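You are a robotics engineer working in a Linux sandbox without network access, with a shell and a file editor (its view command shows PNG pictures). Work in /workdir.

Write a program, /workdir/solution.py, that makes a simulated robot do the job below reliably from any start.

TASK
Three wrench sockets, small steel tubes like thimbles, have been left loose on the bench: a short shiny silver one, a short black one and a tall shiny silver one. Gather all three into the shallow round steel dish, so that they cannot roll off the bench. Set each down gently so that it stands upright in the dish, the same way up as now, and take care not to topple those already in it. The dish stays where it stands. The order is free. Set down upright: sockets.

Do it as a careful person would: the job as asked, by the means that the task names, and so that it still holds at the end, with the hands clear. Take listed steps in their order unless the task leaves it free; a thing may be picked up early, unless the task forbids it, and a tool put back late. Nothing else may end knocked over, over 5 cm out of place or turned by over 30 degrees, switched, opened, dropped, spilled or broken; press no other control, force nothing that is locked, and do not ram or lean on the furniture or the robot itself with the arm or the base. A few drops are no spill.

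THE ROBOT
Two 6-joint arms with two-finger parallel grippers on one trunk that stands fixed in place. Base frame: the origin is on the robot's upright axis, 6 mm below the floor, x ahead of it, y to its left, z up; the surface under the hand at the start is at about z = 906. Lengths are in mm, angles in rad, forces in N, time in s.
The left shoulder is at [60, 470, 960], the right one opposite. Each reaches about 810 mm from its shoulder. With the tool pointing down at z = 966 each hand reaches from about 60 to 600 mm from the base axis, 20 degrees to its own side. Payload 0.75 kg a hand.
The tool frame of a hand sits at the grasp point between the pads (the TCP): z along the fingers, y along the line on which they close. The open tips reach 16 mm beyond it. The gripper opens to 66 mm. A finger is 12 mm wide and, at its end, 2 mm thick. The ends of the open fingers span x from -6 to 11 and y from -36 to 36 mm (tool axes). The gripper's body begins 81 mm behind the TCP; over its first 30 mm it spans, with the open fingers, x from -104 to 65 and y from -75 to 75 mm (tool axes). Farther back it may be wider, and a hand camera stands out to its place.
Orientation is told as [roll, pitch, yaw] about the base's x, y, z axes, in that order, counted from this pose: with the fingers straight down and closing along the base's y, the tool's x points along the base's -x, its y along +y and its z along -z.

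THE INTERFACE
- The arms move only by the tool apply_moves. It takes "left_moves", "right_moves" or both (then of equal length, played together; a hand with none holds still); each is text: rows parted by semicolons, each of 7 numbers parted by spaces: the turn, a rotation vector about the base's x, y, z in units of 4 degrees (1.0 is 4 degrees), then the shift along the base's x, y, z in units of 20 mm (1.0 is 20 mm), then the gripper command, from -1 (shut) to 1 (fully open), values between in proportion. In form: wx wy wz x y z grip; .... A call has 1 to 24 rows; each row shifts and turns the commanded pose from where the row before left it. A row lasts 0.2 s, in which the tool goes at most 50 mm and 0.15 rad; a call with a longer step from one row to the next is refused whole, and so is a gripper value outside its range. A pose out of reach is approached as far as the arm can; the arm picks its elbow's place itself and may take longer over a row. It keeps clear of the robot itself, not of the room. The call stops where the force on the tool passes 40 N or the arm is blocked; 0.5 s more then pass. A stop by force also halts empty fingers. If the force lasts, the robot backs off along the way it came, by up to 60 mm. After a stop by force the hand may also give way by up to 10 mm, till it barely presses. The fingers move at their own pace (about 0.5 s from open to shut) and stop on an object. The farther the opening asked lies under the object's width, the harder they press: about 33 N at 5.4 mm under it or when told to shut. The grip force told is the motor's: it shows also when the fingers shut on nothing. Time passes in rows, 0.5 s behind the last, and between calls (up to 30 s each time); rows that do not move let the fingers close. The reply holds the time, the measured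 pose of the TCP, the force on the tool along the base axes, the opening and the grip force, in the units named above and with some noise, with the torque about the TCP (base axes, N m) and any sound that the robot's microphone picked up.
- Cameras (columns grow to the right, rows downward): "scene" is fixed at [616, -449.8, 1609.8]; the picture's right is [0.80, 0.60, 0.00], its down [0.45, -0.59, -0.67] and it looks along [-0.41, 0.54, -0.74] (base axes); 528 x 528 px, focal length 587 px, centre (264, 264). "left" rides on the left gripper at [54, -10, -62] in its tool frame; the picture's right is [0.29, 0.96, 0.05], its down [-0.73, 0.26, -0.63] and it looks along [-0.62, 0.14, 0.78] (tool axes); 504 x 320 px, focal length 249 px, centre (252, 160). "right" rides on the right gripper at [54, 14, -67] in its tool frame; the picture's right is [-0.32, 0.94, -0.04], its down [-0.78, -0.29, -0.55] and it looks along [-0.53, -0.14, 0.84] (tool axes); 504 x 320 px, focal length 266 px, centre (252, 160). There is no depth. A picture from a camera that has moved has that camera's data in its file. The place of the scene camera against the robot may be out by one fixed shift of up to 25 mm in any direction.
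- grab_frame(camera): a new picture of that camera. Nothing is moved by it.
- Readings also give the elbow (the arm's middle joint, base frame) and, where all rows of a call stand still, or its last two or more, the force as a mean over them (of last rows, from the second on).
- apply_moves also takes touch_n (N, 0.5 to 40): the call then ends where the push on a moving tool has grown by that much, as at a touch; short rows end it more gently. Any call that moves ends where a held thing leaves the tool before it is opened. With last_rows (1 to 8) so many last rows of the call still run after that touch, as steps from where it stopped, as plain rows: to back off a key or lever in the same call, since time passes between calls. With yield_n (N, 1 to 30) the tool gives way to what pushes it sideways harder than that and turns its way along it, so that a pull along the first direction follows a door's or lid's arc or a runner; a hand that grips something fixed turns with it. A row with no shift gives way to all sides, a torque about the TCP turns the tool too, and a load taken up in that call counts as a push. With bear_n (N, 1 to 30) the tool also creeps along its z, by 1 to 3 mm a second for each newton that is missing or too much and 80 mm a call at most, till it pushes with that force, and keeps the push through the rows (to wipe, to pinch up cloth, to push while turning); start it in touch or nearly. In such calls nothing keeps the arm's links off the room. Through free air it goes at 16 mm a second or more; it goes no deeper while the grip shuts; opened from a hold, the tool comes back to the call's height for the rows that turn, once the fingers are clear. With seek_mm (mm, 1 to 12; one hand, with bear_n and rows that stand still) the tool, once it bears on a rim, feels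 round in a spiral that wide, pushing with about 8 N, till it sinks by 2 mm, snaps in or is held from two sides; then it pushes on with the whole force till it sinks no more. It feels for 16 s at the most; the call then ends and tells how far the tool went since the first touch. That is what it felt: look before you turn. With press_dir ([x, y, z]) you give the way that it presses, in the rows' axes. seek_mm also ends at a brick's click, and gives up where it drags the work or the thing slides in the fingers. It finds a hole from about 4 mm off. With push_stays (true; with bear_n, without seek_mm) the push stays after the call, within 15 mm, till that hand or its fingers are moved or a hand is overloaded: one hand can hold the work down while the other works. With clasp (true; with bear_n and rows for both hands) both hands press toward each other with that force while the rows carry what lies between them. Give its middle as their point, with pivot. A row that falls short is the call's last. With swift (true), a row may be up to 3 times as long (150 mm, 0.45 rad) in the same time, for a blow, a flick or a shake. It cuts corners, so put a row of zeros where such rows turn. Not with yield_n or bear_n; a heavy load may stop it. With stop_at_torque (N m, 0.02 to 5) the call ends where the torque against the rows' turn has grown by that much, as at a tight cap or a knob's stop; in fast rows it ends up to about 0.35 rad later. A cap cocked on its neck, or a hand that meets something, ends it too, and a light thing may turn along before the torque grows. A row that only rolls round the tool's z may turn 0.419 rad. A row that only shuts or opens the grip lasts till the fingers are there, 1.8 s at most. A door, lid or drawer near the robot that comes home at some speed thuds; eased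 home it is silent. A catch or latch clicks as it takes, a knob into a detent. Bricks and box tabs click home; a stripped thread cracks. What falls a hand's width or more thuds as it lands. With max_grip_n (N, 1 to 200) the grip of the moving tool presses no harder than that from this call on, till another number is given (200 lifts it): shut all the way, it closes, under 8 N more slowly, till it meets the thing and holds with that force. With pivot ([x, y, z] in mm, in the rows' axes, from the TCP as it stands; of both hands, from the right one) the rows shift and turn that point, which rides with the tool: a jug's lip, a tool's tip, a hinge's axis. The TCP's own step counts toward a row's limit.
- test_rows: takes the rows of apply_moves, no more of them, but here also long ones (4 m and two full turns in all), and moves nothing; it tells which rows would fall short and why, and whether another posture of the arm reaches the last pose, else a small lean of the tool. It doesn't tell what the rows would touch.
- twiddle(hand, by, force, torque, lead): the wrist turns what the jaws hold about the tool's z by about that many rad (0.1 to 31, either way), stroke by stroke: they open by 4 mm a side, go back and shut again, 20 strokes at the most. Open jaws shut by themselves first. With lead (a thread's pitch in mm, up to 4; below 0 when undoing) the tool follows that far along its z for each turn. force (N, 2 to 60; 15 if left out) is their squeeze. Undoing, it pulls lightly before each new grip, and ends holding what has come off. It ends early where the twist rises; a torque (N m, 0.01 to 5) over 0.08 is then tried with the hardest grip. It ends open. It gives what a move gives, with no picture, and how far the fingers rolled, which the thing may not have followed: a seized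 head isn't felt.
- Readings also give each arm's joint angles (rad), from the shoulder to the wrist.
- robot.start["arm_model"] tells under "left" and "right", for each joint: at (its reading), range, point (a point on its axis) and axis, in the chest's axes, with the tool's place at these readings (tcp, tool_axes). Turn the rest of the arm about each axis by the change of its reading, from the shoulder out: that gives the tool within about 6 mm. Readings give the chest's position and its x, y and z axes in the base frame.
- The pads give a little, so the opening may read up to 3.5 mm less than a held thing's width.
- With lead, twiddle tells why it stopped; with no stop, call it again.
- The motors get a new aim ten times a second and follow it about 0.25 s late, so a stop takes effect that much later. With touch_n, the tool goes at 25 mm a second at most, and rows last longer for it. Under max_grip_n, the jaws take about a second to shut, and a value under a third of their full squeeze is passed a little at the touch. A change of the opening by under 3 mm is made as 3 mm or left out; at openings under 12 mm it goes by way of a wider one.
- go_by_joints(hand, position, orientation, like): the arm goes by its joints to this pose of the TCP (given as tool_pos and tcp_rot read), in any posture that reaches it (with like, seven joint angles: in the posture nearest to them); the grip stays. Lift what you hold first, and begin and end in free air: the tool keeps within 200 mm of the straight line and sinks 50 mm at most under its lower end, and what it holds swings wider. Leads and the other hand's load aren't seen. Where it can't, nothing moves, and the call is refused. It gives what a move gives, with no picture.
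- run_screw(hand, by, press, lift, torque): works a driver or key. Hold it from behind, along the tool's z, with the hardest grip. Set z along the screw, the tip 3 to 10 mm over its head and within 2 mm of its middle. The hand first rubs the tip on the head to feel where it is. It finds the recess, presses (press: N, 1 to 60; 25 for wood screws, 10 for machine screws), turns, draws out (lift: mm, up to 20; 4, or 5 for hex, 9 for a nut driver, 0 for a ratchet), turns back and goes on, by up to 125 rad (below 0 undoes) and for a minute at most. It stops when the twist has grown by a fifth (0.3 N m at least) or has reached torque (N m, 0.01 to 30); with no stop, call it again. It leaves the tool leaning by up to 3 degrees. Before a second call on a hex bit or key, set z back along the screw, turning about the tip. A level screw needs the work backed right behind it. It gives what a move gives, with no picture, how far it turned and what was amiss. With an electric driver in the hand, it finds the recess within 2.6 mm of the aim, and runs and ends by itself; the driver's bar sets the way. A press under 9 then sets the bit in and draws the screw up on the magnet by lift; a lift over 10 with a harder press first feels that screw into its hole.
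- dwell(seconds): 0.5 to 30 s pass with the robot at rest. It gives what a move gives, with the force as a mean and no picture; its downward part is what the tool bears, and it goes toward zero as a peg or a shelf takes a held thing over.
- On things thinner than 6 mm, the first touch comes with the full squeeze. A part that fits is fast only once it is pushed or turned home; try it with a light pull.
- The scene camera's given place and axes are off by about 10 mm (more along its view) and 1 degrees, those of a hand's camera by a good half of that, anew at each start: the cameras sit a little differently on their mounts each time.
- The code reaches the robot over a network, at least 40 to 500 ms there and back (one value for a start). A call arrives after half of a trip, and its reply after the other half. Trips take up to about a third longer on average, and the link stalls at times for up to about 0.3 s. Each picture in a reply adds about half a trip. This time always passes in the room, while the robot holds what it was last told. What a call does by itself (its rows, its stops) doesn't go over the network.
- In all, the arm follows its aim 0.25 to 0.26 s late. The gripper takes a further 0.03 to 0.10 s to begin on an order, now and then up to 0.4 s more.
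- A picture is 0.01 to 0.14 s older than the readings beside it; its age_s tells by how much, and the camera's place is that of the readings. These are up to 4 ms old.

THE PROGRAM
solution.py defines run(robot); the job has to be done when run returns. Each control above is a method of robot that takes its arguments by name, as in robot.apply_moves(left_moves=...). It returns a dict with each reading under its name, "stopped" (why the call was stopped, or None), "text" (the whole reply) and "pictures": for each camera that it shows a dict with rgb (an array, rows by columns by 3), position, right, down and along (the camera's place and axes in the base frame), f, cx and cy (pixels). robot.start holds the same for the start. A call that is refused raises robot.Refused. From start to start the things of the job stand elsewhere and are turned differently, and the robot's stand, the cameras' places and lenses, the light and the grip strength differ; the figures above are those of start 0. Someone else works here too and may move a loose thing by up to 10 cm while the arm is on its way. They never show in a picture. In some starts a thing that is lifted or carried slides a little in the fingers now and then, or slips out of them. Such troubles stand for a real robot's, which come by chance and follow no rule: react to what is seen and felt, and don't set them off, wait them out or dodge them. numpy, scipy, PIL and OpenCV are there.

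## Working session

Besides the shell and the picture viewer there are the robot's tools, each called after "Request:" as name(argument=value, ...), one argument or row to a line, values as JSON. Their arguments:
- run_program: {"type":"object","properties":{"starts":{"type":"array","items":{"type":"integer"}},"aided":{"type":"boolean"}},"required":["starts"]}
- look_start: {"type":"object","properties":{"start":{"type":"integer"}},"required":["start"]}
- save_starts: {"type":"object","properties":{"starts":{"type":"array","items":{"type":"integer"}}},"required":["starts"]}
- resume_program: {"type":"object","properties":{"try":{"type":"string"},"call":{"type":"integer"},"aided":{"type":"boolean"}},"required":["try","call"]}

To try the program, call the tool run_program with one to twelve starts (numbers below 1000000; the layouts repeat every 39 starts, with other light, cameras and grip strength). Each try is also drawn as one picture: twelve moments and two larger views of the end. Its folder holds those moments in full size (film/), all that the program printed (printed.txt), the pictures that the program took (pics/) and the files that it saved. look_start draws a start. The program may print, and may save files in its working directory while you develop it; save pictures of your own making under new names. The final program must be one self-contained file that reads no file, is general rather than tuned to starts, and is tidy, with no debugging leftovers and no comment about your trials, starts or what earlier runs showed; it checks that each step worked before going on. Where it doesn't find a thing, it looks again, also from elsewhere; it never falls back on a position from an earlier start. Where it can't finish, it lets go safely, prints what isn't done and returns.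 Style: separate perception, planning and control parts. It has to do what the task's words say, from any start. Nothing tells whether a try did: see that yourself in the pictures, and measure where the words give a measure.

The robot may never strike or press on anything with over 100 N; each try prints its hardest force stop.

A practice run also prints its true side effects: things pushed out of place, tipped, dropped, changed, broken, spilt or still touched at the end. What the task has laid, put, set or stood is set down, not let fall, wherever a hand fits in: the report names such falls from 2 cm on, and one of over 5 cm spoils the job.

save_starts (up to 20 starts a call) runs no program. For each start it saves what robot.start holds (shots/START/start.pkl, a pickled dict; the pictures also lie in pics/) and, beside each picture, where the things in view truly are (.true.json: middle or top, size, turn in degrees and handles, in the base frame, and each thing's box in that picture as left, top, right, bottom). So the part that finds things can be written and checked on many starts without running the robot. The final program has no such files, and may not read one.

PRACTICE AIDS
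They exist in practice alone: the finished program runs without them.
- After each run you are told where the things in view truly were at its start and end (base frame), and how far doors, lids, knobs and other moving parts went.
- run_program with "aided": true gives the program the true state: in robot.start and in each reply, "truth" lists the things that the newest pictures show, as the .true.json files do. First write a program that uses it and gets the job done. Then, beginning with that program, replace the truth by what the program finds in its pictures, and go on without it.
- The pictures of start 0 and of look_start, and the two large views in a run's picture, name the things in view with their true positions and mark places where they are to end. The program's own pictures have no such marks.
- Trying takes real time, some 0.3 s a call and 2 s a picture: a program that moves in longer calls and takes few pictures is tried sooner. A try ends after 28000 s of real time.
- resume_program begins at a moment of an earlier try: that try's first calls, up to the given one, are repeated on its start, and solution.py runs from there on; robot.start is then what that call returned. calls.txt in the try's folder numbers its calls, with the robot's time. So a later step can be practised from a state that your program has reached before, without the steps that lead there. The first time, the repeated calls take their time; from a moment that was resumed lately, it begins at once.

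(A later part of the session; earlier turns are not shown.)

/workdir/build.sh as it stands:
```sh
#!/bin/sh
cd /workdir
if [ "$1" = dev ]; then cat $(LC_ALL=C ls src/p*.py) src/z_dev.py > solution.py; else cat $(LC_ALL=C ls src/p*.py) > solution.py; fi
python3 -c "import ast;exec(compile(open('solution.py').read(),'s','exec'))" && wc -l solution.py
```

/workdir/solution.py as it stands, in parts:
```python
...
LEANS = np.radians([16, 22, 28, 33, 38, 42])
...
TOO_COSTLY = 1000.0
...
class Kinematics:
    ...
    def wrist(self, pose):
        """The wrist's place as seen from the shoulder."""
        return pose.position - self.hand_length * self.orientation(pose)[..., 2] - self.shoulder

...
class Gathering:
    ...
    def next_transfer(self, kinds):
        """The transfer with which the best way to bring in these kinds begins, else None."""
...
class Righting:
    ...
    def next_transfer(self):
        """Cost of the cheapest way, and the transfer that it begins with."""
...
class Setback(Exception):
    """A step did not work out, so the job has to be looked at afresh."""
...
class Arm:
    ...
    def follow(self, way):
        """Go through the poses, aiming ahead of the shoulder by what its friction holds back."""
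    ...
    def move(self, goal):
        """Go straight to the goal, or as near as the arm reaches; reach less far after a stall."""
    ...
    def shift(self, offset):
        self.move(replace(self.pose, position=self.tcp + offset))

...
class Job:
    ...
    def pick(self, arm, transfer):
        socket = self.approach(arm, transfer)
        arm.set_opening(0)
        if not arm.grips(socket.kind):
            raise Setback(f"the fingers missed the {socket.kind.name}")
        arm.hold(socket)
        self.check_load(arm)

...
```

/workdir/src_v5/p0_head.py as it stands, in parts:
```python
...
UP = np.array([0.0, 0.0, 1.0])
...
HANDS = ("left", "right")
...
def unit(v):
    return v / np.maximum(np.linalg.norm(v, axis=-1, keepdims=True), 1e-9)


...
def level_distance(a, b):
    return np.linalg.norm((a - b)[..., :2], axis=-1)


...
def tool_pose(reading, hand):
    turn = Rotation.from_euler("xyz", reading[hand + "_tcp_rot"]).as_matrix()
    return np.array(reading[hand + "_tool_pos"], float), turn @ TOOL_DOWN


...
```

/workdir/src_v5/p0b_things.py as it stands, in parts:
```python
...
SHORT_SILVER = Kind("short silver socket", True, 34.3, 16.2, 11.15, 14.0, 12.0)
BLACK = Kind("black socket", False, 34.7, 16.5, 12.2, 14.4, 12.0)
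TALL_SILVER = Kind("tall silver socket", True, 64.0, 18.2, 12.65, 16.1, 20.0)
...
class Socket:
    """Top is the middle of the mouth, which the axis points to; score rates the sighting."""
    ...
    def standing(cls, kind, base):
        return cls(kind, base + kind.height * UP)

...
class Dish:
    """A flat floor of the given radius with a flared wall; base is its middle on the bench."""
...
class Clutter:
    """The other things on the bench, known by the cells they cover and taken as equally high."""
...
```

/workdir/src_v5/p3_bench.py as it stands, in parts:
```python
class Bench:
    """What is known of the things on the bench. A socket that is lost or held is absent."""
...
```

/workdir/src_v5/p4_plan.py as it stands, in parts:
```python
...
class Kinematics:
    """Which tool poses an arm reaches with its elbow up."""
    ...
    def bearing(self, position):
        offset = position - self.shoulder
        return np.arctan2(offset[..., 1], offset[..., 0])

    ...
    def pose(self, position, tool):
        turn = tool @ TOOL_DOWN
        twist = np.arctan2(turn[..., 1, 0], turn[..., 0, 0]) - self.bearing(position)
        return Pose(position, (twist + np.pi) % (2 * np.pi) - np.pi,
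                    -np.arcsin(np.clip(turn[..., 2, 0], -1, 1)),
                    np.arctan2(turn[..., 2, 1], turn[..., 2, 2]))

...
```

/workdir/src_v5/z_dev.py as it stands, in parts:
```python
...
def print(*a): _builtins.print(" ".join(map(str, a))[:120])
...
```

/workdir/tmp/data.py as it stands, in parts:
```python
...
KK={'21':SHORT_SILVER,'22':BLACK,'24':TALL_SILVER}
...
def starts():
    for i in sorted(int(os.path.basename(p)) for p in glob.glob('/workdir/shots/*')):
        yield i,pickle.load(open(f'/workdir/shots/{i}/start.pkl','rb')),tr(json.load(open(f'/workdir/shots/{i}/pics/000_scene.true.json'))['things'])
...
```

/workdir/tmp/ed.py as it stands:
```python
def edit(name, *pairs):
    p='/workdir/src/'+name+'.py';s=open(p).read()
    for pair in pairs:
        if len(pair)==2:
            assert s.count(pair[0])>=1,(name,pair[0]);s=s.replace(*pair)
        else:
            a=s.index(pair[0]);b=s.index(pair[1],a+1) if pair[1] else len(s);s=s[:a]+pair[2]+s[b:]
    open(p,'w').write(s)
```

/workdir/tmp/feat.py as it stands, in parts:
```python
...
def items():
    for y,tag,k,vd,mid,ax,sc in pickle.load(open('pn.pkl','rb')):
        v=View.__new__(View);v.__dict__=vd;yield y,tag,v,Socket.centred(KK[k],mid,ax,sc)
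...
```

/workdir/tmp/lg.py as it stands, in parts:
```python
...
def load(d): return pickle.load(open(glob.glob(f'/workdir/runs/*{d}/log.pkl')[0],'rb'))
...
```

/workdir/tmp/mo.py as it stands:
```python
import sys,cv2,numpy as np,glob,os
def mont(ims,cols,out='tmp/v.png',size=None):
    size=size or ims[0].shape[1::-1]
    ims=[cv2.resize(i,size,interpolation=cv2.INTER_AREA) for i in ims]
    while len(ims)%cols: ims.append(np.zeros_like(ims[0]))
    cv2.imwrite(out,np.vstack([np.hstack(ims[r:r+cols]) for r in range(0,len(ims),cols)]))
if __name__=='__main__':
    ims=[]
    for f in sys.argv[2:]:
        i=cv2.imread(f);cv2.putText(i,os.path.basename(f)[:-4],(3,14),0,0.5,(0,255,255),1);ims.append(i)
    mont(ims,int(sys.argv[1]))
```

View /workdir/runs/026_start207/film.png

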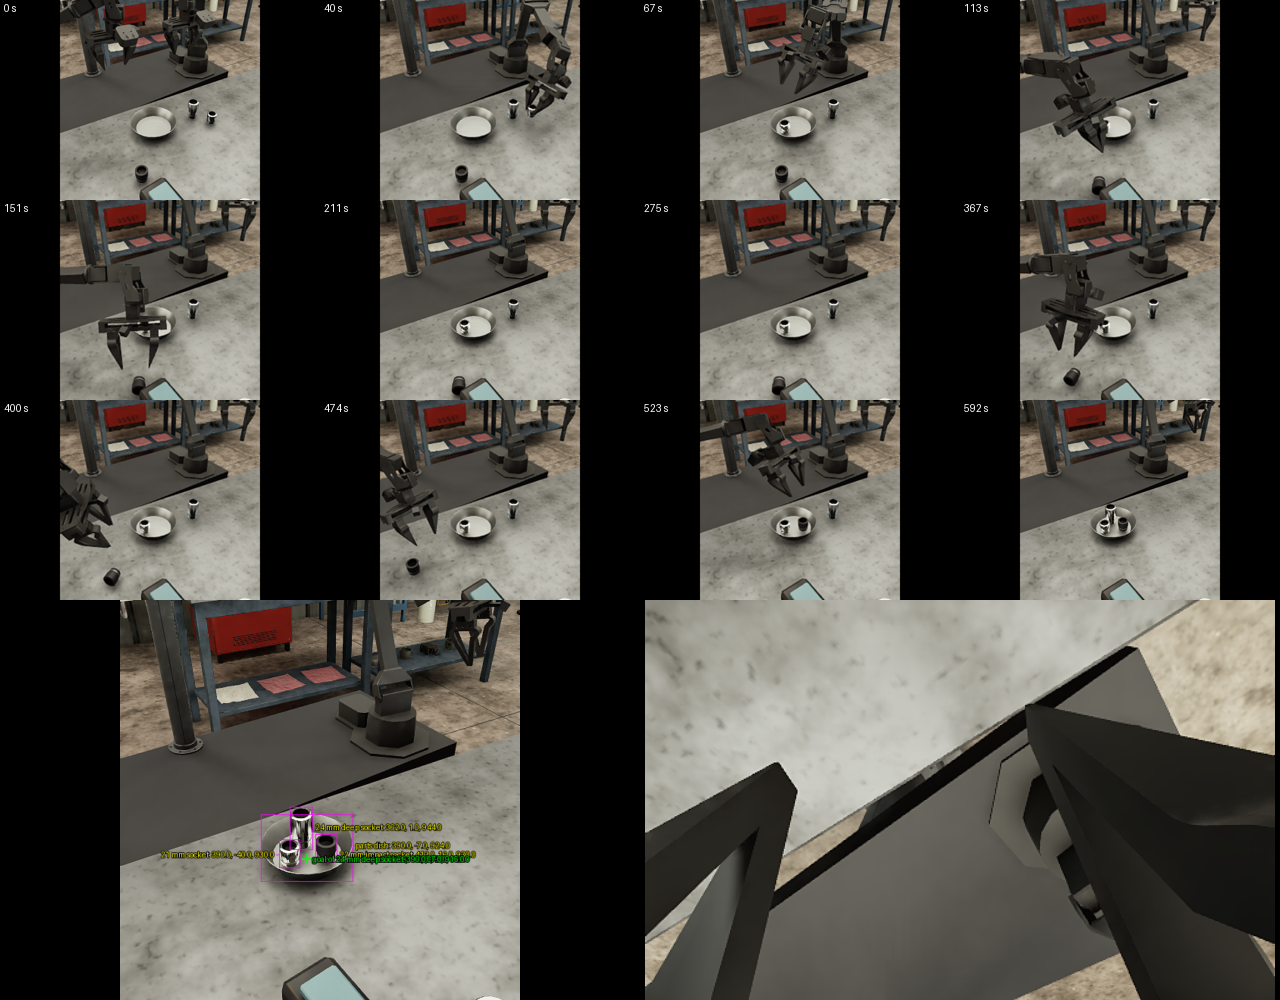

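```bash
cd /workdir/tmp && cat > e41.py <<'E'
from ed import edit
edit('p4_plan',
("LEANS = np.radians([16, 22, 28, 33, 38, 42])","LEANS = np.radians([16, 22, 28, 33, 38, 42, 47])"),
("STEEPEST_LEAN = np.radians(42)\n",""),
("""        self.span = 0.962 * (self.upper + self.fore)
        self.easy_span = 0.925 * (self.upper + self.fore)
        self.twist_limit = model["range"][6][1] - 0.15
        self.failed = []
""",'''        self.easy_span = 0.925 * (self.upper + self.fore)
        self.twist_limit = model["range"][6][1] - 0.15
        self.straining = False
        self.failed = []

    @property
    def span(self):
        """How far the wrist may be from the shoulder."""
        return (0.99 if self.straining else 0.962) * (self.upper + self.fore)

    @property
    def steepest_lean(self):
        return LEANS[-1 if self.straining else -2]
'''),
('''
    def shorten_reach(self):
        self.span, self.easy_span = self.span - 2, self.easy_span - 4
''',''),
("def steps(self, start, goal, stride):","def steps(self, start, goal, stride, slowness):"),
("done = np.cumsum([0, *rows + 1e-6])","done = np.cumsum([0, *slowness * rows + 1e-6])"),
("""              + ((np.degrees(abs(poses.twist)) - 155) / 50) ** 2)
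""","""              + ((np.degrees(abs(poses.twist)) - 155) / 50) ** 2
              + TOO_COSTLY * (poses.lean > arm.steepest_lean))
"""),
("STEEPEST_LEAN","arm.steepest_lean"),
('''def carry_height(''','''def plan(arms, bench):
    """The next transfer, else None. The arms strain only for what is out of their usual reach."""
    for straining in (False, True):
        for arm in arms.values():
            arm.straining = straining
        if transfer := next_transfer(arms, bench):
            return transfer
    return None


def carry_height('''))
edit('p5_arm',
('    def move(self, goal):','    def shift(self, offset):','''    def move(self, goal):
        """Go straight to the goal, or as near as the arm reaches; more slowly after a stall."""
        stride = 16 if self.load else 26
        for slowness in np.linspace(1, 4, 7):
            with contextlib.suppress(Stall):
                self.follow(self.kinematics.steps(self.pose, goal, stride, slowness))
                return
        self.kinematics.failed.append(self.pose)
        raise Setback(f"the {self.hand} arm keeps stalling")

'''))
edit('p6_job',("transfer = next_transfer(kinematics, self.bench)","transfer = plan(kinematics, self.bench)"))
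E
python3 e41.py && cat > exp_far.py <<'E'


_leaning = leaning_grips
def leaning_grips(arm, points, pad, opening, lift, dish):
    g = _leaning(arm, points, pad, opening, lift, dish)
    if len(points) == 1:
        length = np.linalg.norm(arm.wrist(g.poses), axis=-1)
        g.own_cost = g.own_cost - 45 * (length > 589) - 22 * (g.poses.lean > 0.8)
    return g
def plan(arms, bench):
    for arm in arms.values(): arm.straining = True
    t = next_transfer(arms, bench)
    if t: print("FAR", t.socket.kind.name[:5], t.hand[0], np.linalg.norm(arms[t.hand].wrist(t.pick)).round(), np.degrees(t.pick.lean).round())
    return t
E
cd .. && ./build.sh dev && cat tmp/exp_far.py >> solution.py && cd tmp && python3 - <<'E'
from data import *
for i,st,T in starts():
    if i<20: print(i,[sorted(round(np.hypot(T[k]['centre'][0]-60,T[k]['centre'][1]-y)) for y in (470,-470)) for k in KK if k in T],end='; ')
E
```

```text
1936 solution.py
0 [[446, 756], [452, 751], [451, 618]]; 1 [[504, 676], [568, 602], [531, 590]]; 2 [[399, 869], [529, 657], [451, 624]]; 3 [[466, 874], [566, 619], [450, 707]]; 4 [[443, 742], [483, 673], [459, 607]]; 5 [[404, 831], [606, 725], [440, 622]]; 6 [[491, 798], [552, 703], [419, 725]]; 7 [[402, 766], [594, 716], [462, 599]]; 8 [[506, 786], [537, 671], [528, 580]]; 9 [[543, 778], [427, 766], [499, 605]]; 10 [[464, 817], [672, 730], [529, 658]]; 11 [[615, 824], [538, 727], [496, 633]]; 12 [[508, 766], [581, 775], [486, 705]]; 13 [[384, 828], [521, 708], [397, 723]]; 14 [[456, 725], [535, 697], [489, 580]]; 15 [[551, 771], [511, 845], [549, 684]]; 16 [[488, 688], [564, 842], [485, 621]]; 17 [[535, 705], [566, 886], [542, 574]]; 18 [[450, 746], [605, 815], [510, 582]]; 19 [[441, 815], [543, 681], [411, 756]]; 
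```

Request:
run_program(
  starts=[244,240,241,248,247,251],
  aided=true,
)

```text
start 244: the program ran to its end; ended at 2295 s after 1349 calls; force stops 134, the hardest at 40 N; side effects: none; picture: runs/027_start244/film.png
truly, at the start (base frame, mm): 21 mm socket middle [463.0, 241.0, 916.0], turned -58.0 degrees; parts dish middle [555.0, 102.0, 915.0], turned 166.0 degrees; 22 mm impact socket middle [579.0, -43.0, 916.0], turned 44.0 degrees; 24 mm deep socket middle [419.0, 82.0, 931.0], turned -77.0 degrees; tool battery middle [692.0, -73.0, 931.0], turned -57.0 degrees
truly, at the end (base frame, mm): 21 mm socket middle [536.0, 69.0, 920.0], turned 40.0 degrees; parts dish middle [553.0, 100.0, 915.0], turned 166.0 degrees; 22 mm impact socket middle [531.0, 124.0, 920.0], turned 164.0 degrees; 24 mm deep socket middle [588.0, 109.0, 935.0], turned -64.0 degrees
truly, parts that move: bulb test button slides from 0 (shut) to 4 (open) mm: -0 at the start, -0 to -0 on the way, -0 at the end; spark button slides from 0 (shut) to 4 (open) mm: -0 at the start, -0 to -0 on the way, -0 at the end; blast button slides from 0 (shut) to 4 (open) mm: -0 at the start, -0 to -0 on the way, -0 at the end
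FAR short l 384.0 33.0
Looking again: the short silver socket is not where it was.
FAR short l 440.0 47.0
FAR tall  l 591.0 47.0
Looking again: the left hand does not get down to its aim.
FAR tall  l 590.0 33.0
Looking again: the left hand does not get down to its aim.
Looking again: the left arm does not rise.
FAR short l 569.0 40.0
144 short l [588.  54.] (158 40 0) (154 40 0) UP
FAR short l 590.0 28.0
FAR tall  l 434.0 47.0
Looking again: the dish is not where it was.
FAR tall  l 591.0 47.0
Looking again: the left arm keeps stalling.
FAR tall  l 439.0 47.0
FAR black r 593.0 28.0
Looking again: the right hand does not get down to its aim.
FAR black r 594.0 33.0
Looking again: the right arm keeps stalling.
FAR black r 596.0 47.0
Looking again: the right hand does not get down to its aim.
FAR black r 592.0 47.0
FAR black l 591.0 33.0
Looking again: the left hand does not get down to its aim.
FAR black l 594.0 16.0
Looking again: the left arm keeps stalling.
FAR black l 590.0 38.0
Looking again: the left arm keeps stalling.
FAR black l 594.0 16.0
Looking again: the left hand does not get down to its aim.
FAR black l 594.0 16.0
Looking again: the left hand does not get down to its aim.
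Looking again: the left arm does not rise.
Looking again: the left arm does not rise.
FAR black l 556.0 28.0
Looking again: the dish is not where it was.
FAR black l 593.0 16.0
Looking again: the left arm keeps stalling.
FAR black l 591.0 22.0
Looking again: the left arm keeps stalling.
FAR black l 593.0 22.0
Looking again: the left arm keeps stalling.
FAR black l 595.0 16.0
Looking again: the left arm keeps stalling.
FAR black r 592.0 22.0
Looking again: the right hand does not get down to its aim.
FAR black l 592.0 16.0
Looking again: the left hand does not get down to its aim.
FAR black r 594.0 28.0
Looking again: the right hand does not get down to its aim.
FAR black r 591.0 38.0
FAR black l 590.0 16.0
Looking again: the left hand does not get down to its aim.
Looking again: the left arm does not rise.
FAR black l 591.0 16.0

start 240: the program ran to its end; ended at 310 s after 222 calls; force stops 17, the hardest at 40 N; side effects: none; picture: runs/027_start240/film.png
truly, at the start (base frame, mm): 21 mm socket middle [477.0, 210.0, 914.0], turned 2.0 degrees; parts dish middle [520.0, 46.0, 913.0], turned -79.0 degrees; 22 mm impact socket middle [470.0, -101.0, 914.0], turned -80.0 degrees; 24 mm deep socket middle [368.0, 185.0, 929.0], turned -111.0 degrees; tail lamp bulb middle [738.0, 319.0, 921.0], turned -95.0 degrees
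truly, at the end (base frame, mm): 21 mm socket middle [508.0, 75.0, 918.0], turned 4.0 degrees; parts dish middle [520.0, 45.0, 913.0], turned -79.0 degrees; 22 mm impact socket middle [554.0, 45.0, 918.0], turned -57.0 degrees; 24 mm deep socket middle [498.0, 27.0, 933.0], turned -112.0 degrees
truly, parts that move: bulb test button slides from 0 (shut) to 4 (open) mm: -0 at the start, -0 to -0 on the way, -0 at the end
FAR black l 593.0 42.0
FAR tall  r 592.0 47.0
Looking again: the right arm keeps stalling.
FAR short l 444.0 22.0
FAR tall  l 313.0 47.0

start 241: the program ran to its end; ended at 551 s after 428 calls; force stops 53, the hardest at 40 N; side effects: none; picture: runs/027_start241/film.png
truly, at the start (base frame, mm): 21 mm socket middle [380.0, 226.0, 922.0], turned -30.0 degrees; parts dish middle [519.0, 160.0, 920.0], turned -154.0 degrees; 22 mm impact socket middle [512.0, -84.0, 922.0], turned 77.0 degrees; 24 mm deep socket middle [303.0, 77.0, 937.0], turned 9.0 degrees; rubber mallet middle [600.0, -529.0, 932.0], turned -109.0 degrees; radiator cap middle [687.0, 211.0, 912.0], turned -96.0 degrees
truly, at the end (base frame, mm): 21 mm socket middle [535.0, 130.0, 926.0], turned -32.0 degrees; parts dish middle [519.0, 160.0, 920.0], turned -154.0 degrees; 22 mm impact socket middle [491.0, 160.0, 926.0], turned 74.0 degrees; 24 mm deep socket middle [536.0, 182.0, 941.0], turned 27.0 degrees
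FAR short l 331.0 28.0
Looking again: the short silver socket is not where it was.
FAR short l 384.0 28.0
FAR tall  l 342.0 47.0
FAR black r 592.0 22.0
Looking again: the right arm keeps stalling.
FAR black r 593.0 22.0
Looking again: the right arm keeps stalling.
FAR black r 591.0 28.0
Looking again: the right arm keeps stalling.
FAR black r 593.0 33.0
Looking again: the right arm keeps stalling.
FAR black r 539.0 28.0
FAR black l 592.0 22.0

start 248: the program ran to its end; ended at 245 s after 213 calls; force stops 2, the hardest at 40 N; side effects: none; picture: runs/027_start248/film.png
truly, at the start (base frame, mm): 21 mm socket middle [402.0, 170.0, 917.0], turned -24.0 degrees; parts dish middle [526.0, 153.0, 916.0], turned -75.0 degrees; 22 mm impact socket middle [452.0, -106.0, 917.0], turned 158.0 degrees; 24 mm deep socket middle [313.0, 52.0, 931.0], turned -86.0 degrees; tool battery middle [664.0, -48.0, 931.0], turned -70.0 degrees; radiator cap middle [658.0, 100.0, 906.0], turned -76.0 degrees
truly, at the end (base frame, mm): 21 mm socket middle [499.0, 157.0, 921.0], turned -17.0 degrees; parts dish middle [526.0, 153.0, 916.0], turned -75.0 degrees; 22 mm impact socket middle [541.0, 122.0, 921.0], turned -166.0 degrees; 24 mm deep socket middle [547.0, 182.0, 936.0], turned -60.0 degrees; rubber mallet middle [597.0, -604.0, 927.0], turned -83.0 degrees
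truly, parts that move: bulb test button slides from 0 (shut) to 4 (open) mm: -0 at the start, -0 to -0 on the way, -0 at the end; vent button slides from 0 (shut) to 4 (open) mm: -0 at the start, -0 to -0 on the way, -0 at the end
FAR black l 592.0 38.0
Looking again: the black socket has slid to the fingertips.
FAR black l 595.0 47.0
FAR tall  l 380.0 47.0
FAR short l 415.0 22.0
Looking again: the short silver socket has left the fingers.

start 247: the program ran to its end; ended at 169 s after 144 calls; force stops 0; side effects: none; picture: runs/027_start247/film.png
truly, at the start (base frame, mm): 21 mm socket middle [397.0, 286.0, 915.0], turned 173.0 degrees; parts dish middle [502.0, 65.0, 913.0], turned -176.0 degrees; 22 mm impact socket middle [448.0, -122.0, 915.0], turned -168.0 degrees; 24 mm deep socket middle [345.0, 194.0, 929.0], turned 43.0 degrees; rubber mallet middle [570.0, -549.0, 924.0], turned -101.0 degrees
truly, at the end (base frame, mm): 21 mm socket middle [497.0, 95.0, 919.0], turned 152.0 degrees; parts dish middle [502.0, 64.0, 913.0], turned -176.0 degrees; 22 mm impact socket middle [533.0, 52.0, 919.0], turned -166.0 degrees; 24 mm deep socket middle [486.0, 44.0, 933.0], turned 43.0 degrees; rubber mallet middle [570.0, -549.0, 924.0], turned -101.0 degrees
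FAR black l 597.0 47.0
FAR tall  l 288.0 47.0
FAR short l 343.0 22.0

start 251: the program ran to its end; ended at 684 s after 454 calls; force stops 18, the hardest at 40 N; side effects: none; picture: runs/027_start251/film.png
truly, at the start (base frame, mm): 21 mm socket middle [457.0, 112.0, 922.0], turned 61.0 degrees; parts dish middle [471.0, -49.0, 921.0], turned -165.0 degrees; 22 mm impact socket middle [580.0, -247.0, 922.0], turned 137.0 degrees; 24 mm deep socket middle [361.0, -20.0, 937.0], turned 26.0 degrees; tool battery middle [652.0, -125.0, 937.0], turned -53.0 degrees; tool battery middle [708.0, -249.0, 937.0], turned -121.0 degrees
truly, at the end (base frame, mm): 21 mm socket middle [454.0, -24.0, 926.0], turned -39.0 degrees; parts dish middle [469.0, -49.0, 921.0], turned -165.0 degrees; 22 mm impact socket middle [508.0, -28.0, 927.0], turned 162.0 degrees; 24 mm deep socket middle [475.0, -82.0, 941.0], turned 148.0 degrees
truly, parts that move: vent button slides from 0 (shut) to 4 (open) mm: -0 at the start, -0 to -0 on the way, -0 at the end; cap tester pump turns from 0 (shut) to 32 (open) degrees: -0 at the start, -0 to -0 on the way, -0 at the end
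FAR short l 590.0 33.0
Looking again: the short silver socket is not where it was.
FAR black r 589.0 22.0
Looking again: the black socket is not where it was.
FAR black r 416.0 28.0
FAR tall  r 589.0 22.0
Looking again: the right hand does not get down to its aim.
Looking again: the right arm does not rise.
Looking again: the right arm does not rise.
FAR tall  l 592.0 47.0
Looking again: the left arm keeps stalling.
FAR tall  l 593.0 47.0
Looking again: the tall silver socket has left the fingers.
FAR tall  r 550.0 20.0
229 tall  r [483. -69.] (-136 20 0) (-129 20 0) lay
FAR tall  r 385.0 40.0
278 tall  r [ 396. -177.] (-131 40 0) (-123 -47 0) UP
Looking again: the tall silver socket has left the fingers.
FAR tall  r 286.0 40.0
312 tall  r [ 381. -247.] (161 40 0) (122 -47 0) UP
FAR tall  r 330.0 47.0
FAR short l 590.0 33.0
```

```bash
cd /workdir/tmp && cat > st2.py <<'E'
from lg import *
def show(d,a,b):
    L=load(d)
    for n in range(a,b):
        name,st,kw,r=L[n]
        if name!='apply_moves':continue
        h=[k for k in kw if 'moves' in k][0][:-6];K=Kinematics(L[0][3],h);rows=np.array([x.split() for x in kw[h+'_moves'].split(';')],float)
        p,t=tool_pose(r,h);ps=K.pose(p-903*UP,t);out=unit((p-K.shoulder)*[1,1,0]);s=rows[:,3:6].sum(0)*20
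        st=[x for x in st.split('>') if x not in 'play send call follow move shift _loud perform pick'.split()]
        print(n,st[-1],len(rows),f"d {s@out:.1f} {s[2]:.1f} | r {level_distance(p,K.shoulder):.1f} z {p[2]-903:.1f} len {np.linalg.norm(K.wrist(ps)):.1f} j {r[h+'_joint angles'][3]} F {np.array(r[h+'_ft_force'])@out:.0f} {r[h+'_ft_force'][2]:.0f}",(r['stopped'] or '')[11:17])
if __name__=='__main__':
    if len(sys.argv)>1: show(sys.argv[1],int(sys.argv[2]),int(sys.argv[3]))
    else:
        R=[]
        for d in sorted(glob.glob('/workdir/runs/027_*/log.pkl')):
            L=pickle.load(open(d,'rb'));s=[]
            for n,(name,st,kw,r) in enumerate(L):
                if name=='apply_moves':
                    h=[k for k in kw if 'moves' in k][0][:-6];R.append((r[h+'_joint angles'][3],bool(r['stopped']),np.linalg.norm(r[h+'_ft_force'])))
                    if r['stopped']:s.append(n)
            print(d[-16:-8],s[:40])
        R=np.array(R)
        for a in np.arange(0,1,0.05):
            s=R[(R[:,0]>=a)&(R[:,0]<a+0.05)]
            if len(s):print(round(a,2),len(s),s[:,1].mean().round(2),s[:,2].max().round(),end=' | ')
E
python3 st2.py
```

```text
start240 [35, 36, 91, 92, 93, 94, 95, 96, 97, 100, 101, 102, 103, 104, 105, 106, 111]
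start241 [117, 125, 126, 127, 128, 129, 130, 131, 133, 134, 136, 166, 167, 171, 174, 175, 176, 185, 186, 187, 188, 189, 190, 191, 194, 195, 196, 229, 231, 236, 237, 239, 246, 247, 248, 249, 250, 251, 252, 254]
start244 [136, 137, 138, 300, 312, 313, 314, 315, 316, 317, 318, 437, 445, 446, 447, 448, 449, 450, 451, 454, 456, 457, 478, 489, 502, 503, 543, 544, 545, 546, 609, 610, 614, 615, 622, 623, 624, 625, 626, 627]
start247 []
start248 [26, 99, 206]
start251 [133, 137, 149, 150, 151, 152, 153, 154, 155, 160, 162, 194, 205, 206, 207, 208, 209, 210, 299, 415]
0.15 48 0.0 8.0 | 0.2 94 0.0 11.0 | 0.25 83 0.0 20.0 | 0.3 54 0.0 31.0 | 0.35 66 0.0 34.0 | 0.4 72 0.07 39.0 | 0.45 98 0.24 40.0 | 0.5 108 0.4 40.0 | 0.55 195 0.37 41.0 | 0.6 152 0.32 41.0 | 0.65 147 0.18 41.0 | 0.7 80 0.05 39.0 | 0.75 35 0.0 36.0 | 0.8 19 0.0 37.0 | 0.85 22 0.05 32.0 | 0.9 16 0.0 34.0 | 0.95 26 0.0 32.0 | 
```

```bash
cd /workdir/tmp && python3 st2.py 027_start240 84 113; echo; python3 st2.py 027_start244 84 139
```

```text
84 set_opening 2 d 0.0 0.0 | r 720.8 z 39.0 len 592.3 j 0.623 F -34 -0 
86 rise 5 d 0.0 25.5 | r 721.9 z 62.4 len 598.8 j 0.504 F -35 -7 
87 rise 1 d -2.3 37.9 | r 721.2 z 72.3 len 600.2 j 0.473 F -8 -9 
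90 rise 6 d -0.5 -10.2 | r 720.0 z 91.3 len 604.7 j 0.328 F -23 -5 
91 carry 24 d -94.0 27.4 | r 718.4 z 64.1 len 602.3 j 0.41 F 15 0 row 8 
92 carry 24 d -79.0 48.1 | r 717.6 z 63.5 len 602.5 j 0.414 F 13 2 row 8 
93 carry 24 d -43.7 38.8 | r 716.5 z 54.9 len 601.6 j 0.438 F 13 0 row 7 
94 carry 24 d -25.8 36.5 | r 715.4 z 49.3 len 600.8 j 0.456 F 13 2 row 9 
95 carry 24 d -17.0 34.4 | r 713.5 z 42.8 len 600.3 j 0.469 F 16 2 row 11
96 carry 24 d -11.7 33.1 | r 712.5 z 40.5 len 600.2 j 0.476 F 20 3 row 12
97 carry 24 d -8.4 31.7 | r 711.3 z 40.4 len 598.9 j 0.497 F 30 7 row 12
99 rise 7 d -1.7 25.4 | r 709.6 z 68.2 len 604.9 j 0.314 F -20 -5 
100 carry 13 d 4.7 27.4 | r 710.8 z 43.9 len 602.7 j 0.405 F 14 2 row 9 
101 carry 11 d 3.6 48.9 | r 712.8 z 47.0 len 601.5 j 0.442 F -33 -7 row 7 
102 carry 11 d 1.6 45.8 | r 712.8 z 42.6 len 600.0 j 0.483 F -27 -5 row 7 
103 carry 10 d 1.7 50.2 | r 716.2 z 44.2 len 599.6 j 0.494 F 7 0 row 8 
104 carry 11 d -1.8 48.6 | r 715.4 z 39.9 len 598.5 j 0.511 F 17 3 row 6 
105 carry 9 d -0.9 52.9 | r 716.3 z 44.1 len 598.5 j 0.51 F -9 -4 row 6 
106 carry 11 d -1.9 48.7 | r 716.9 z 45.4 len 598.6 j 0.511 F 15 2 row 7 
107 touch_down 1 d 0.1 3.2 | r 717.2 z 49.0 len 599.2 j 0.501 F 13 2 
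108 touch_down 1 d 0.0 4.6 | r 716.8 z 41.7 len 597.9 j 0.524 F 25 0 
109 touch_down 1 d 0.0 1.9 | r 716.6 z 41.7 len 598.0 j 0.522 F -16 -9 
110 touch_down 1 d 0.0 2.0 | r 717.0 z 40.7 len 597.6 j 0.529 F 31 0 
111 touch_down 1 d 0.0 1.3 | r 717.4 z 39.3 len 596.3 j 0.557 F -9 -1 row 1 
112 touch_down 1 d -0.5 -4.0 | r 716.2 z 39.6 len 596.3 j 0.553 F -32 -6 

84 lower 1 d -1.1 11.8 | r 527.6 z 88.2 len 605.9 j 0.239 F 4 -3 
85 lower 1 d -1.1 9.6 | r 526.2 z 86.9 len 605.7 j 0.237 F 1 -7 
86 lower 1 d -0.1 -0.0 | r 527.2 z 92.7 len 606.0 j 0.222 F 2 -5 
87 lower 1 d -0.4 -0.0 | r 527.1 z 92.7 len 606.0 j 0.23 F 1 -6 
88 lower 1 d -0.4 -0.0 | r 527.1 z 92.7 len 605.8 j 0.227 F 2 -6 
89 lower 1 d -0.1 -0.0 | r 526.5 z 94.7 len 605.6 j 0.253 F -3 -4 
90 lower 1 d 0.2 -1.9 | r 526.1 z 90.0 len 604.5 j 0.335 F 24 -0 
91 rise 3 d -8.5 27.3 | r 519.9 z 118.4 len 605.6 j 0.202 F 4 -7 
92 hover 24 d 98.5 17.8 | r 604.7 z 151.1 len 595.1 j 0.574 F -32 -13 
95 park 24 d -289.3 67.2 | r 236.2 z 224.3 len 414.8 j 1.829 F 12 8 
96 park 24 d 7.2 -18.3 | r 238.0 z 206.3 len 440.7 j 1.707 F -11 -11 
97 park 23 d -6.6 1.7 | r 234.7 z 206.5 len 423.4 j 1.791 F 8 4 
98 hover 23 d 321.2 -65.5 | r 494.4 z 139.3 len 595.1 j 0.567 F -34 -12 
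100 approach 11 d 25.6 -19.0 | r 518.9 z 116.5 len 605.4 j 0.286 F -13 -2 
102 approach 12 d 11.1 -19.0 | r 519.5 z 117.8 len 605.8 j 0.227 F -1 3 
104 lower 14 d 22.1 -0.1 | r 520.4 z 111.3 len 605.4 j 0.269 F 5 5 
105 lower 15 d 22.8 -0.1 | r 520.6 z 111.6 len 605.5 j 0.255 F -11 -0 
106 lower 15 d 22.7 -0.1 | r 521.0 z 110.7 len 605.7 j 0.22 F 1 2 
107 lower 15 d 22.6 -0.1 | r 522.0 z 102.6 len 605.6 j 0.209 F 2 -0 
108 lower 15 d 22.4 -0.1 | r 522.0 z 102.5 len 605.5 j 0.23 F -6 0 
109 lower 15 d 22.5 -0.1 | r 522.0 z 102.5 len 605.6 j 0.213 F 1 1 
110 lower 15 d 22.4 -0.1 | r 523.2 z 96.3 len 605.9 j 0.202 F 2 -3 
111 lower 14 d 21.8 -0.1 | r 524.8 z 88.5 len 605.7 j 0.197 F 2 -5 
112 lower 11 d 20.2 -0.1 | r 524.8 z 88.5 len 605.7 j 0.216 F -0 -4 
113 lower 11 d 20.2 -0.1 | r 525.2 z 97.2 len 605.7 j 0.236 F -7 -1 
114 lower 10 d 19.8 -0.1 | r 526.8 z 102.5 len 605.2 j 0.265 F 2 2 
115 lower 8 d 18.2 -0.1 | r 525.6 z 101.5 len 605.7 j 0.262 F -12 -1 
116 lower 10 d 19.4 -0.1 | r 526.4 z 99.7 len 605.6 j 0.216 F 0 2 
117 lower 9 d 18.6 -0.1 | r 526.9 z 92.4 len 605.8 j 0.209 F 3 -1 
118 rise 5 d 0.1 31.6 | r 526.3 z 88.2 len 605.9 j 0.204 F 2 -4 
119 rise 5 d 0.8 35.7 | r 526.0 z 88.1 len 605.8 j 0.213 F 4 -6 
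120 rise 5 d 1.1 35.8 | r 525.3 z 100.0 len 605.3 j 0.26 F 8 -4 
121 rise 5 d 1.7 23.9 | r 521.8 z 97.5 len 604.6 j 0.312 F 23 0 
122 rise 5 d 5.2 26.4 | r 521.1 z 99.1 len 604.6 j 0.33 F 20 0 
123 rise 5 d 5.9 24.8 | r 518.5 z 116.6 len 605.6 j 0.237 F -8 -0 
124 rise 1 d 0.0 7.3 | r 519.4 z 112.4 len 605.6 j 0.202 F 3 -4 
125 rise 1 d -1.4 17.0 | r 518.3 z 112.4 len 605.8 j 0.201 F 2 -7 
126 rise 1 d -1.0 20.6 | r 516.5 z 119.0 len 605.8 j 0.241 F 0 -7 
127 hover 18 d 95.3 32.1 | r 561.0 z 152.7 len 605.0 j 0.298 F 20 4 
129 park 19 d -220.2 73.8 | r 232.1 z 250.4 len 455.7 j 1.635 F 13 10 
131 hover 24 d 404.5 -85.4 | r 568.9 z 165.9 len 605.5 j 0.267 F -14 -3 
133 hover 5 d 74.7 -52.9 | r 601.2 z 138.7 len 606.0 j 0.188 F -1 0 
136 park 24 d -134.1 38.8 | r 584.2 z 146.9 len 594.1 j 0.586 F -21 -10 row 8 
137 park 24 d -26.6 24.0 | r 582.8 z 143.5 len 592.6 j 0.613 F 9 5 row 11
138 park 24 d -14.2 22.9 | r 580.5 z 146.6 len 591.5 j 0.632 F -8 -2 row 11
```

```bash
cd /workdir/tmp && cat > e42.py <<'E'
from ed import edit
edit('p4_plan',
("""
# The places on offer""","""
# How far an arm is stretched (share of its length) and its hand leans at the most: as a rule,
# and then for a socket that can't be had otherwise.
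REACHES = ((0.962, LEANS[-2]), (0.962, LEANS[-1]), (0.972, LEANS[-1]), (0.984, LEANS[-1]))

# The places on offer"""),
("        self.easy_span = 0.925","    def bearing(self",'''        self.easy_span = 0.925 * (self.upper + self.fore)
        self.twist_limit = model["range"][6][1] - 0.15
        self.stretch_limit, self.steepest_lean = REACHES[0]
        self.failed = []

    @property
    def span(self):
        """How far the wrist may be from the shoulder."""
        return self.stretch_limit * (self.upper + self.fore)

'''),
("def steps(self, start, goal, stride, slowness):","def steps(self, start, goal, stride):"),
("*slowness * rows","*rows"),
('def plan(arms, bench):','def carry_height(','''def plan(arms, bench):
    """The next transfer, with the arms reaching no farther than they have to; else None."""
    for reach in REACHES:
        for arm in arms.values():
            arm.stretch_limit, arm.steepest_lean = reach
        if transfer := next_transfer(arms, bench):
            return transfer
    return None


'''))
edit('p5_arm',
('    def move(self, goal):','    def shift(self, offset):','''    def move(self, goal):
        """Go straight to the goal, or as near as the arm reaches; after a stall, go on."""
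        for _ in range(7):
            with contextlib.suppress(Stall):
                self.follow(self.kinematics.steps(self.pose, goal, 16 if self.load else 26))
                return
        self.kinematics.failed.append(self.pose)
        raise Setback(f"the {self.hand} arm keeps stalling")

'''))
E
python3 e42.py; grep -n "def work" -A22 ../src/p6_job.py
```

```text
283:    def work(self):
284-        """Go on till nothing is left to do or nothing more can be done."""
285-        kinematics = {hand: arm.kinematics for hand, arm in self.arms.items()}
286-        troubled = False
287-        for _ in range(MOST_ROUNDS):
288-            try:
289-                self.free_hands()
290-                if troubled and self.bench.dish:
291-                    self.survey.review_dish(self.survey.nearest_arm(self.bench.dish.base))
292-                troubled = False
293-                self.survey.update()
294-                transfer = plan(kinematics, self.bench)
295-                if transfer is None:
296-                    break
297-                self.perform(transfer)
298-            except Setback as setback:
299-                print(f"Looking again: {setback}.")
300-                troubled = True
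301-
302-    def finish(self):
303-        """Take the hands away and tell what isn't done."""
304-        for step in (self.free_hands, *(arm.park for arm in self.arms.values())):
305-            try:
```

```bash
cd /workdir && ./build.sh dev && cd tmp && python3 - <<'E'
from data import *
i,st,T=next(starts());K={h:Kinematics(st,h) for h in HANDS}
for d in (690,700,706,712,718,724):
    b=Bench();b.dish=Dish(np.array([555.,102,0]),57.);b.clutter=Clutter(np.array([[700.,0,0]]))
    p=K['right'].shoulder*[1,1,0]+d*unit(np.array([536,443,0.]))
    b.sockets={BLACK:Socket.standing(BLACK,p),SHORT_SILVER:Socket.standing(SHORT_SILVER,np.array([571,73,4.])),TALL_SILVER:Socket.standing(TALL_SILVER,np.array([573,129,4.]))}
    t0=time.time();t=plan(K,b);print(d,K['right'].stretch_limit,t and (t.hand,np.degrees(t.pick.lean),t.result.base),round(time.time()-t0,1))
E
```

```text
1935 solution.py
690 0.962 ('right', np.float64(42.0), array([440.,  40.,   0.])) 0.6
700 0.962 ('right', np.float64(47.0), array([440.,  40.,   0.])) 1.1
706 0.962 ('right', np.float64(47.0), array([440.,  60.,   0.])) 1.1
712 0.972 ('right', np.float64(47.0), array([440.,  60.,   0.])) 1.6
718 0.984 ('right', np.float64(47.0), array([440.,  60.,   0.])) 2.1
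724 0.984 ('right', np.float64(47.0), array([440.,  60.,   0.])) 2.1
```

Request:
resume_program(
  try="026_start205",
  call=244,
  aided=true,
)

```text
start 205: the program crashed; ended at 415 s after 0 calls; force stops 0; side effects: none; picture: runs/028_start205/film.png
truly, at the start (base frame, mm): 21 mm socket middle [463.0, 241.0, 916.0], turned -58.0 degrees; parts dish middle [555.0, 102.0, 915.0], turned 166.0 degrees; 22 mm impact socket middle [579.0, -43.0, 916.0], turned 44.0 degrees; 24 mm deep socket middle [419.0, 82.0, 931.0], turned -77.0 degrees
truly, at the end (base frame, mm): 21 mm socket middle [571.0, 73.0, 920.0], turned 48.0 degrees; parts dish middle [555.0, 102.0, 915.0], turned 166.0 degrees; 22 mm impact socket middle [596.0, -27.0, 916.0], turned 4.0 degrees; 24 mm deep socket middle [573.0, 129.0, 935.0], turned -57.0 degrees
truly, parts that move: vent button slides from 0 (shut) to 4 (open) mm: -0 at the start, -0 to -0 on the way, -0 at the end; bulb test button slides from 0 (shut) to 4 (open) mm: -0 at the start, -0 to -0 on the way, -0 at the end
Traceback (most recent call last):
  File "solution.py", line 1922, in run
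    _job_run(recorder)
    ~~~~~~~~^^^^^^^^^^
  File "solution.py", line 1888, in run
    job = Job(robot)
  File "solution.py", line 1692, in __init__
    self.arms = {hand: Arm(robot, hand) for hand in HANDS}
                       ~~~^^^^^^^^^^^^^
  File "solution.py", line 1360, in __init__
    self.camera = HandCamera(robot.start["pictures"][hand], *self.read_pose)
                             ~~~~~~~~~~~~~~~~~~~~~~~^^^^^^
KeyError: 'left'
```

```bash
cd /workdir/tmp && python3 - <<'E'
from data import *
i,st,T=next(starts())
m={h:{k:np.array(v).tolist() for k,v in st['arm_model'][h].items()} for h in HANDS}
open('exp_resume.py','w').write(f'''

_run2 = run
def run(robot):
    robot.start["pictures"] = {{h: robot.grab_frame(camera=h)["pictures"][h] for h in HANDS}}
    robot.start.setdefault("arm_model", {m})
    _run2(robot)
''')
E
cd .. && ./build.sh dev && cat tmp/exp_resume.py >> solution.py
```

```text
1935 solution.py
```

Request:
resume_program(
  try="026_start205",
  call=244,
  aided=true,
)

```text
start 205: the program ran to its end; ended at 641 s after 136 calls; force stops 0; side effects: none; picture: runs/029_start205/film.png
truly, at the start (base frame, mm): 21 mm socket middle [463.0, 241.0, 916.0], turned -58.0 degrees; parts dish middle [555.0, 102.0, 915.0], turned 166.0 degrees; 22 mm impact socket middle [579.0, -43.0, 916.0], turned 44.0 degrees; 24 mm deep socket middle [419.0, 82.0, 931.0], turned -77.0 degrees
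truly, at the end (base frame, mm): 21 mm socket middle [571.0, 73.0, 920.0], turned 48.0 degrees; parts dish middle [555.0, 102.0, 915.0], turned 166.0 degrees; 22 mm impact socket middle [524.0, 107.0, 920.0], turned 17.0 degrees; 24 mm deep socket middle [573.0, 129.0, 935.0], turned -57.0 degrees
Looking again: the socket found no footing where it was expected.
```

```bash
cd /workdir/tmp && python3 lg.py 029_start205 0 80 | sed 's/>shift>move>call//; s/>move>call//; s/pick>approach>//' | cut -c1-170 | sed -n '8,80p'
```

```text
7 update>open_view>scene_view scene 
8 hover>park r t439 n24 d [ 1.3 -0.4 -6.3] p [ 288.1 -447.1  222.3] F [-12  -2 -11] w 58.8  
9 hover>park r t444 n24 d [-5.6 -0.8  0.1] p [ 286.4 -449.1  222. ] F [10 -3 10] w 58.8  
10 hover>park r t449 n17 d [ 0.4 -0.9 -2.7] p [ 286.8 -449.4  220. ] F [ 5 -3  3] w 58.8  
11 hover r t455 n23 d [ 287.9  402.  -106.5] p [572.7 -49.4 106. ] F [-26 -19  -9] w 58.8  
12 look>look right 
13 pick>approach r t457 n2 d [ 15.7  17.1 -21.3] p [587.  -34.   82.2] F [-24 -17  -5] w 58.8  
14 look>look right 
15 pick>approach r t459 n1 d [  4.1   9.7 -23. ] p [591.6 -23.5  59.5] F [-17 -14   0] w 58.8  
16 look>look right 
17 lower r t461 n1 d [-1.2  1.5 -9.8] p [591.2 -21.4  50.2] F [11  7  7] w 58.8  
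18 look>look right 
19 lower r t464 n2 d [-1.1  0.  -9.2] p [590.1 -20.8  40.4] F [11  8  6] w 58.8  
20 lower r t465 n1 d [ -0.3  -0.6 -18.8] p [589.6 -20.5  25.9] F [8 5 6] w 58.8  
21 lower r t466 n1 d [ 0.3 -0.8 -6.7] p [588.9 -21.   19.1] F [6 4 6] w 58.8  
22 look>look right 
23 lower r t469 n1 d [ 0.7 -0.3 -2. ] p [588.4 -20.8  17.2] F [9 6 6] w 58.8  
24 pick>set_opening>call r t471 n2 d [0. 0. 0.] p [588.9 -21.3  17.1] F [-5 -4  3] w 31.3  
25 pick>check_load>look right 
26 lift>rise r t473 n2 d [-0.2 -0.1 60. ] p [588.4 -21.9  38.8] F [ -3  -2 -11] w 31.3  
27 lift>rise r t474 n1 d [0.  0.3 9.8] p [589.1 -20.5  51.9] F [24 20 -1] w 31.3  
28 lift>check_load>look right 
29 carry>rise r t477 n2 d [-1.3 -1.  21. ] p [588.2 -20.9  68.4] F [ -2  -1 -10] w 31.3  
30 carry r t480 n11 d [-149.2   58.7   -0.1] p [443.3  36.7  80.4] F [11 13 -4] w 31.3  
31 set_down>lower r t482 n1 d [ -3.8   1.8 -20.2] p [438.4  36.9  65.9] F [17 17  1] w 31.3  
32 set_down>lower r t483 n1 d [  1.    1.4 -31.3] p [437.9  38.9  58.4] F [3 3 5] w 31.3  
33 set_down>lower r t484 n1 d [ 1.  -1.  -4.3] p [437.5  39.1  53.2] F [3 4 5] w 31.3  
34 set_down>lower r t485 n1 d [  1.4  -1.3 -14. ] p [436.6  38.7  40.5] F [4 4 5] w 31.3  
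35 set_down>lower r t487 n1 d [ 2.3 -0.9 -8.9] p [438.6  37.6  30.7] F [3 3 5] w 31.3  
36 set_down>touch_down r t488 n1 d [-0.  -0.  -2.5] p [439.1  37.5  27.8] F [1 2 5] w 31.3  
37 set_down>touch_down r t489 n1 d [-0.  -0.  -2.5] p [439.9  38.1  25.7] F [3 4 6] w 31.3  
38 set_down>touch_down r t490 n1 d [-0.  -0.  -2.5] p [439.9  37.8  22.7] F [4 4 5] w 31.3  
39 set_down>touch_down r t492 n1 d [-0.  -0.  -2.5] p [439.2  37.1  19.6] F [3 5 5] w 31.3  
40 set_down>touch_down r t493 n1 d [-0.  -0.  -2.5] p [439.1  37.4  18.7] F [4 4 5] w 31.3  
41 set_down>touch_down r t494 n1 d [-0.  -0.  -2.5] p [439.4  37.6  16.8] F [2 4 6] w 31.3  
42 set_down>touch_down r t496 n1 d [-0.  -0.  -2.5] p [439.8  38.1  16.7] F [3 4 7] w 31.3  
43 set_down>touch_down r t497 n1 d [-0.  -0.  -2.5] p [440.1  39.   16.7] F [5 5 8] w 31.3  
44 set_down>touch_down r t498 n1 d [-0.  -0.  -2.5] p [440.3  39.4  16.5] F [ 6  6 10] w 31.3  
45 set_down>let_go>ease r t499 n1 d [ 0.4  0.4 14.2] p [440.3  39.3  16.5] F [1 2 1] w 31.3  
46 set_down>let_go>set_opening>call r t501 n2 d [0. 0. 0.] p [440.4  38.6  15.9] F [2 4 0] w 44.2  
47 set_down>let_go>rise r t502 n2 d [-0.8 -0.8 57.4] p [439.   37.1  49.4] F [-2 -3 -9] w 44.2  
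48 set_down>let_go>rise r t504 n1 d [1.2 1.3 8.7] p [440.9  38.1  57.4] F [-1 -2 -9] w 44.2  
49 set_down>let_go>rise r t505 n3 d [-1.5 -1.6 56. ] p [442.1  39.4 114.2] F [-1 -1 -9] w 44.2  
50 set_down>inspect>look_down>hover r t507 n4 d [-28.8 -28.8  35.4] p [416.    9.7 156.7] F [ -4  -4 -10] w 66.0  
51 set_down>inspect>look_down>look right 
52 update>scene_view scene 
53 use>park r t515 n22 d [-124.3 -453.5   36.4] p [ 291.2 -443.3  220.3] F [10  3  6] w 66.0  
54 hover>park l t521 n24 d [  6.9   1.4 -15.7] p [298.3 445.  210.6] F [-11   1 -11] w 59.2  
55 hover>park l t527 n24 d [-7.3  4.4 -0.4] p [295.6 447.9 209.4] F [11 -4 10] w 59.2  
56 hover>park l t532 n15 d [-0.2  0.2 -2.4] p [294.3 448.9 207.2] F [ 9 -3  8] w 59.2  
57 hover l t536 n20 d [ 154.7 -406.3  -95.8] p [446.3  44.6 105.8] F [-17  22 -10] w 59.2  
58 look>look left 
59 pick>approach l t539 n2 d [ -2.9 -16.6 -18.7] p [444.3  27.8  93. ] F [ 5 -4  8] w 59.2  
60 look>look left 
61 pick>approach l t541 n2 d [ -1.1   1.9 -22.7] p [442.4  28.6  62.6] F [  8 -10   6] w 59.2  
62 look>look left 
63 lower l t543 n1 d [  1.3   1.5 -15.9] p [442.4  28.4  52.2] F [ 3 -7  7] w 59.2  
64 look>look left 
65 lower l t546 n1 d [  1.6   1.7 -15.8] p [444.8  29.8  39.2] F [ 3 -4  7] w 59.2  
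66 lower l t547 n1 d [ -1.3   0.6 -14. ] p [444.1  31.1  24.9] F [ 4 -4  7] w 59.2  
67 lower l t548 n1 d [-0.6 -0.8 -4. ] p [443.8  31.   20.4] F [ 2 -4  7] w 59.2  
68 look>look left 
69 pick>set_opening>call l t550 n2 d [0. 0. 0.] p [443.8  30.9  20.2] F [ 2 -2  7] w 32.0  
70 pick>check_load>look left 
71 lift>rise l t553 n2 d [-0.1  0.1 55.4] p [442.2  33.2  45.2] F [ 4 -5 -7] w 32.3  
72 lift>check_load>look left 
73 carry>rise l t556 n1 d [-0.3  0.5 15. ] p [442.1  33.1  57.2] F [ -1   1 -11] w 32.3  
74 carry l t557 n2 d [-8.  10.8 -0.5] p [435.   41.7  64.6] F [ 15 -22   1] w 32.3  
75 set_down>lower l t558 n1 d [ -0.6   2.  -14.1] p [433.1  44.4  50.8] F [ 16 -21   1] w 32.3  
76 set_down>lower l t560 n1 d [  1.2  -0.4 -23.7] p [434.7  43.9  50.7] F [ 1 -2  4] w 32.3  
77 set_down>lower l t561 n1 d [-0.6  0.4 -7.1] p [434.9  44.2  45.7] F [ 6 -7  9] w 32.3  
78 set_down>touch_down l t562 n1 d [-0.   0.1 -6.3] p [435.1  44.1  45.6] F [ 2 -4 10] w 32.3  
79 set_down>touch_down l t563 n1 d [-0.   0.  -2.5] p [435.6  43.5  45. ] F [ 4 -7 13] w 32.3  
```

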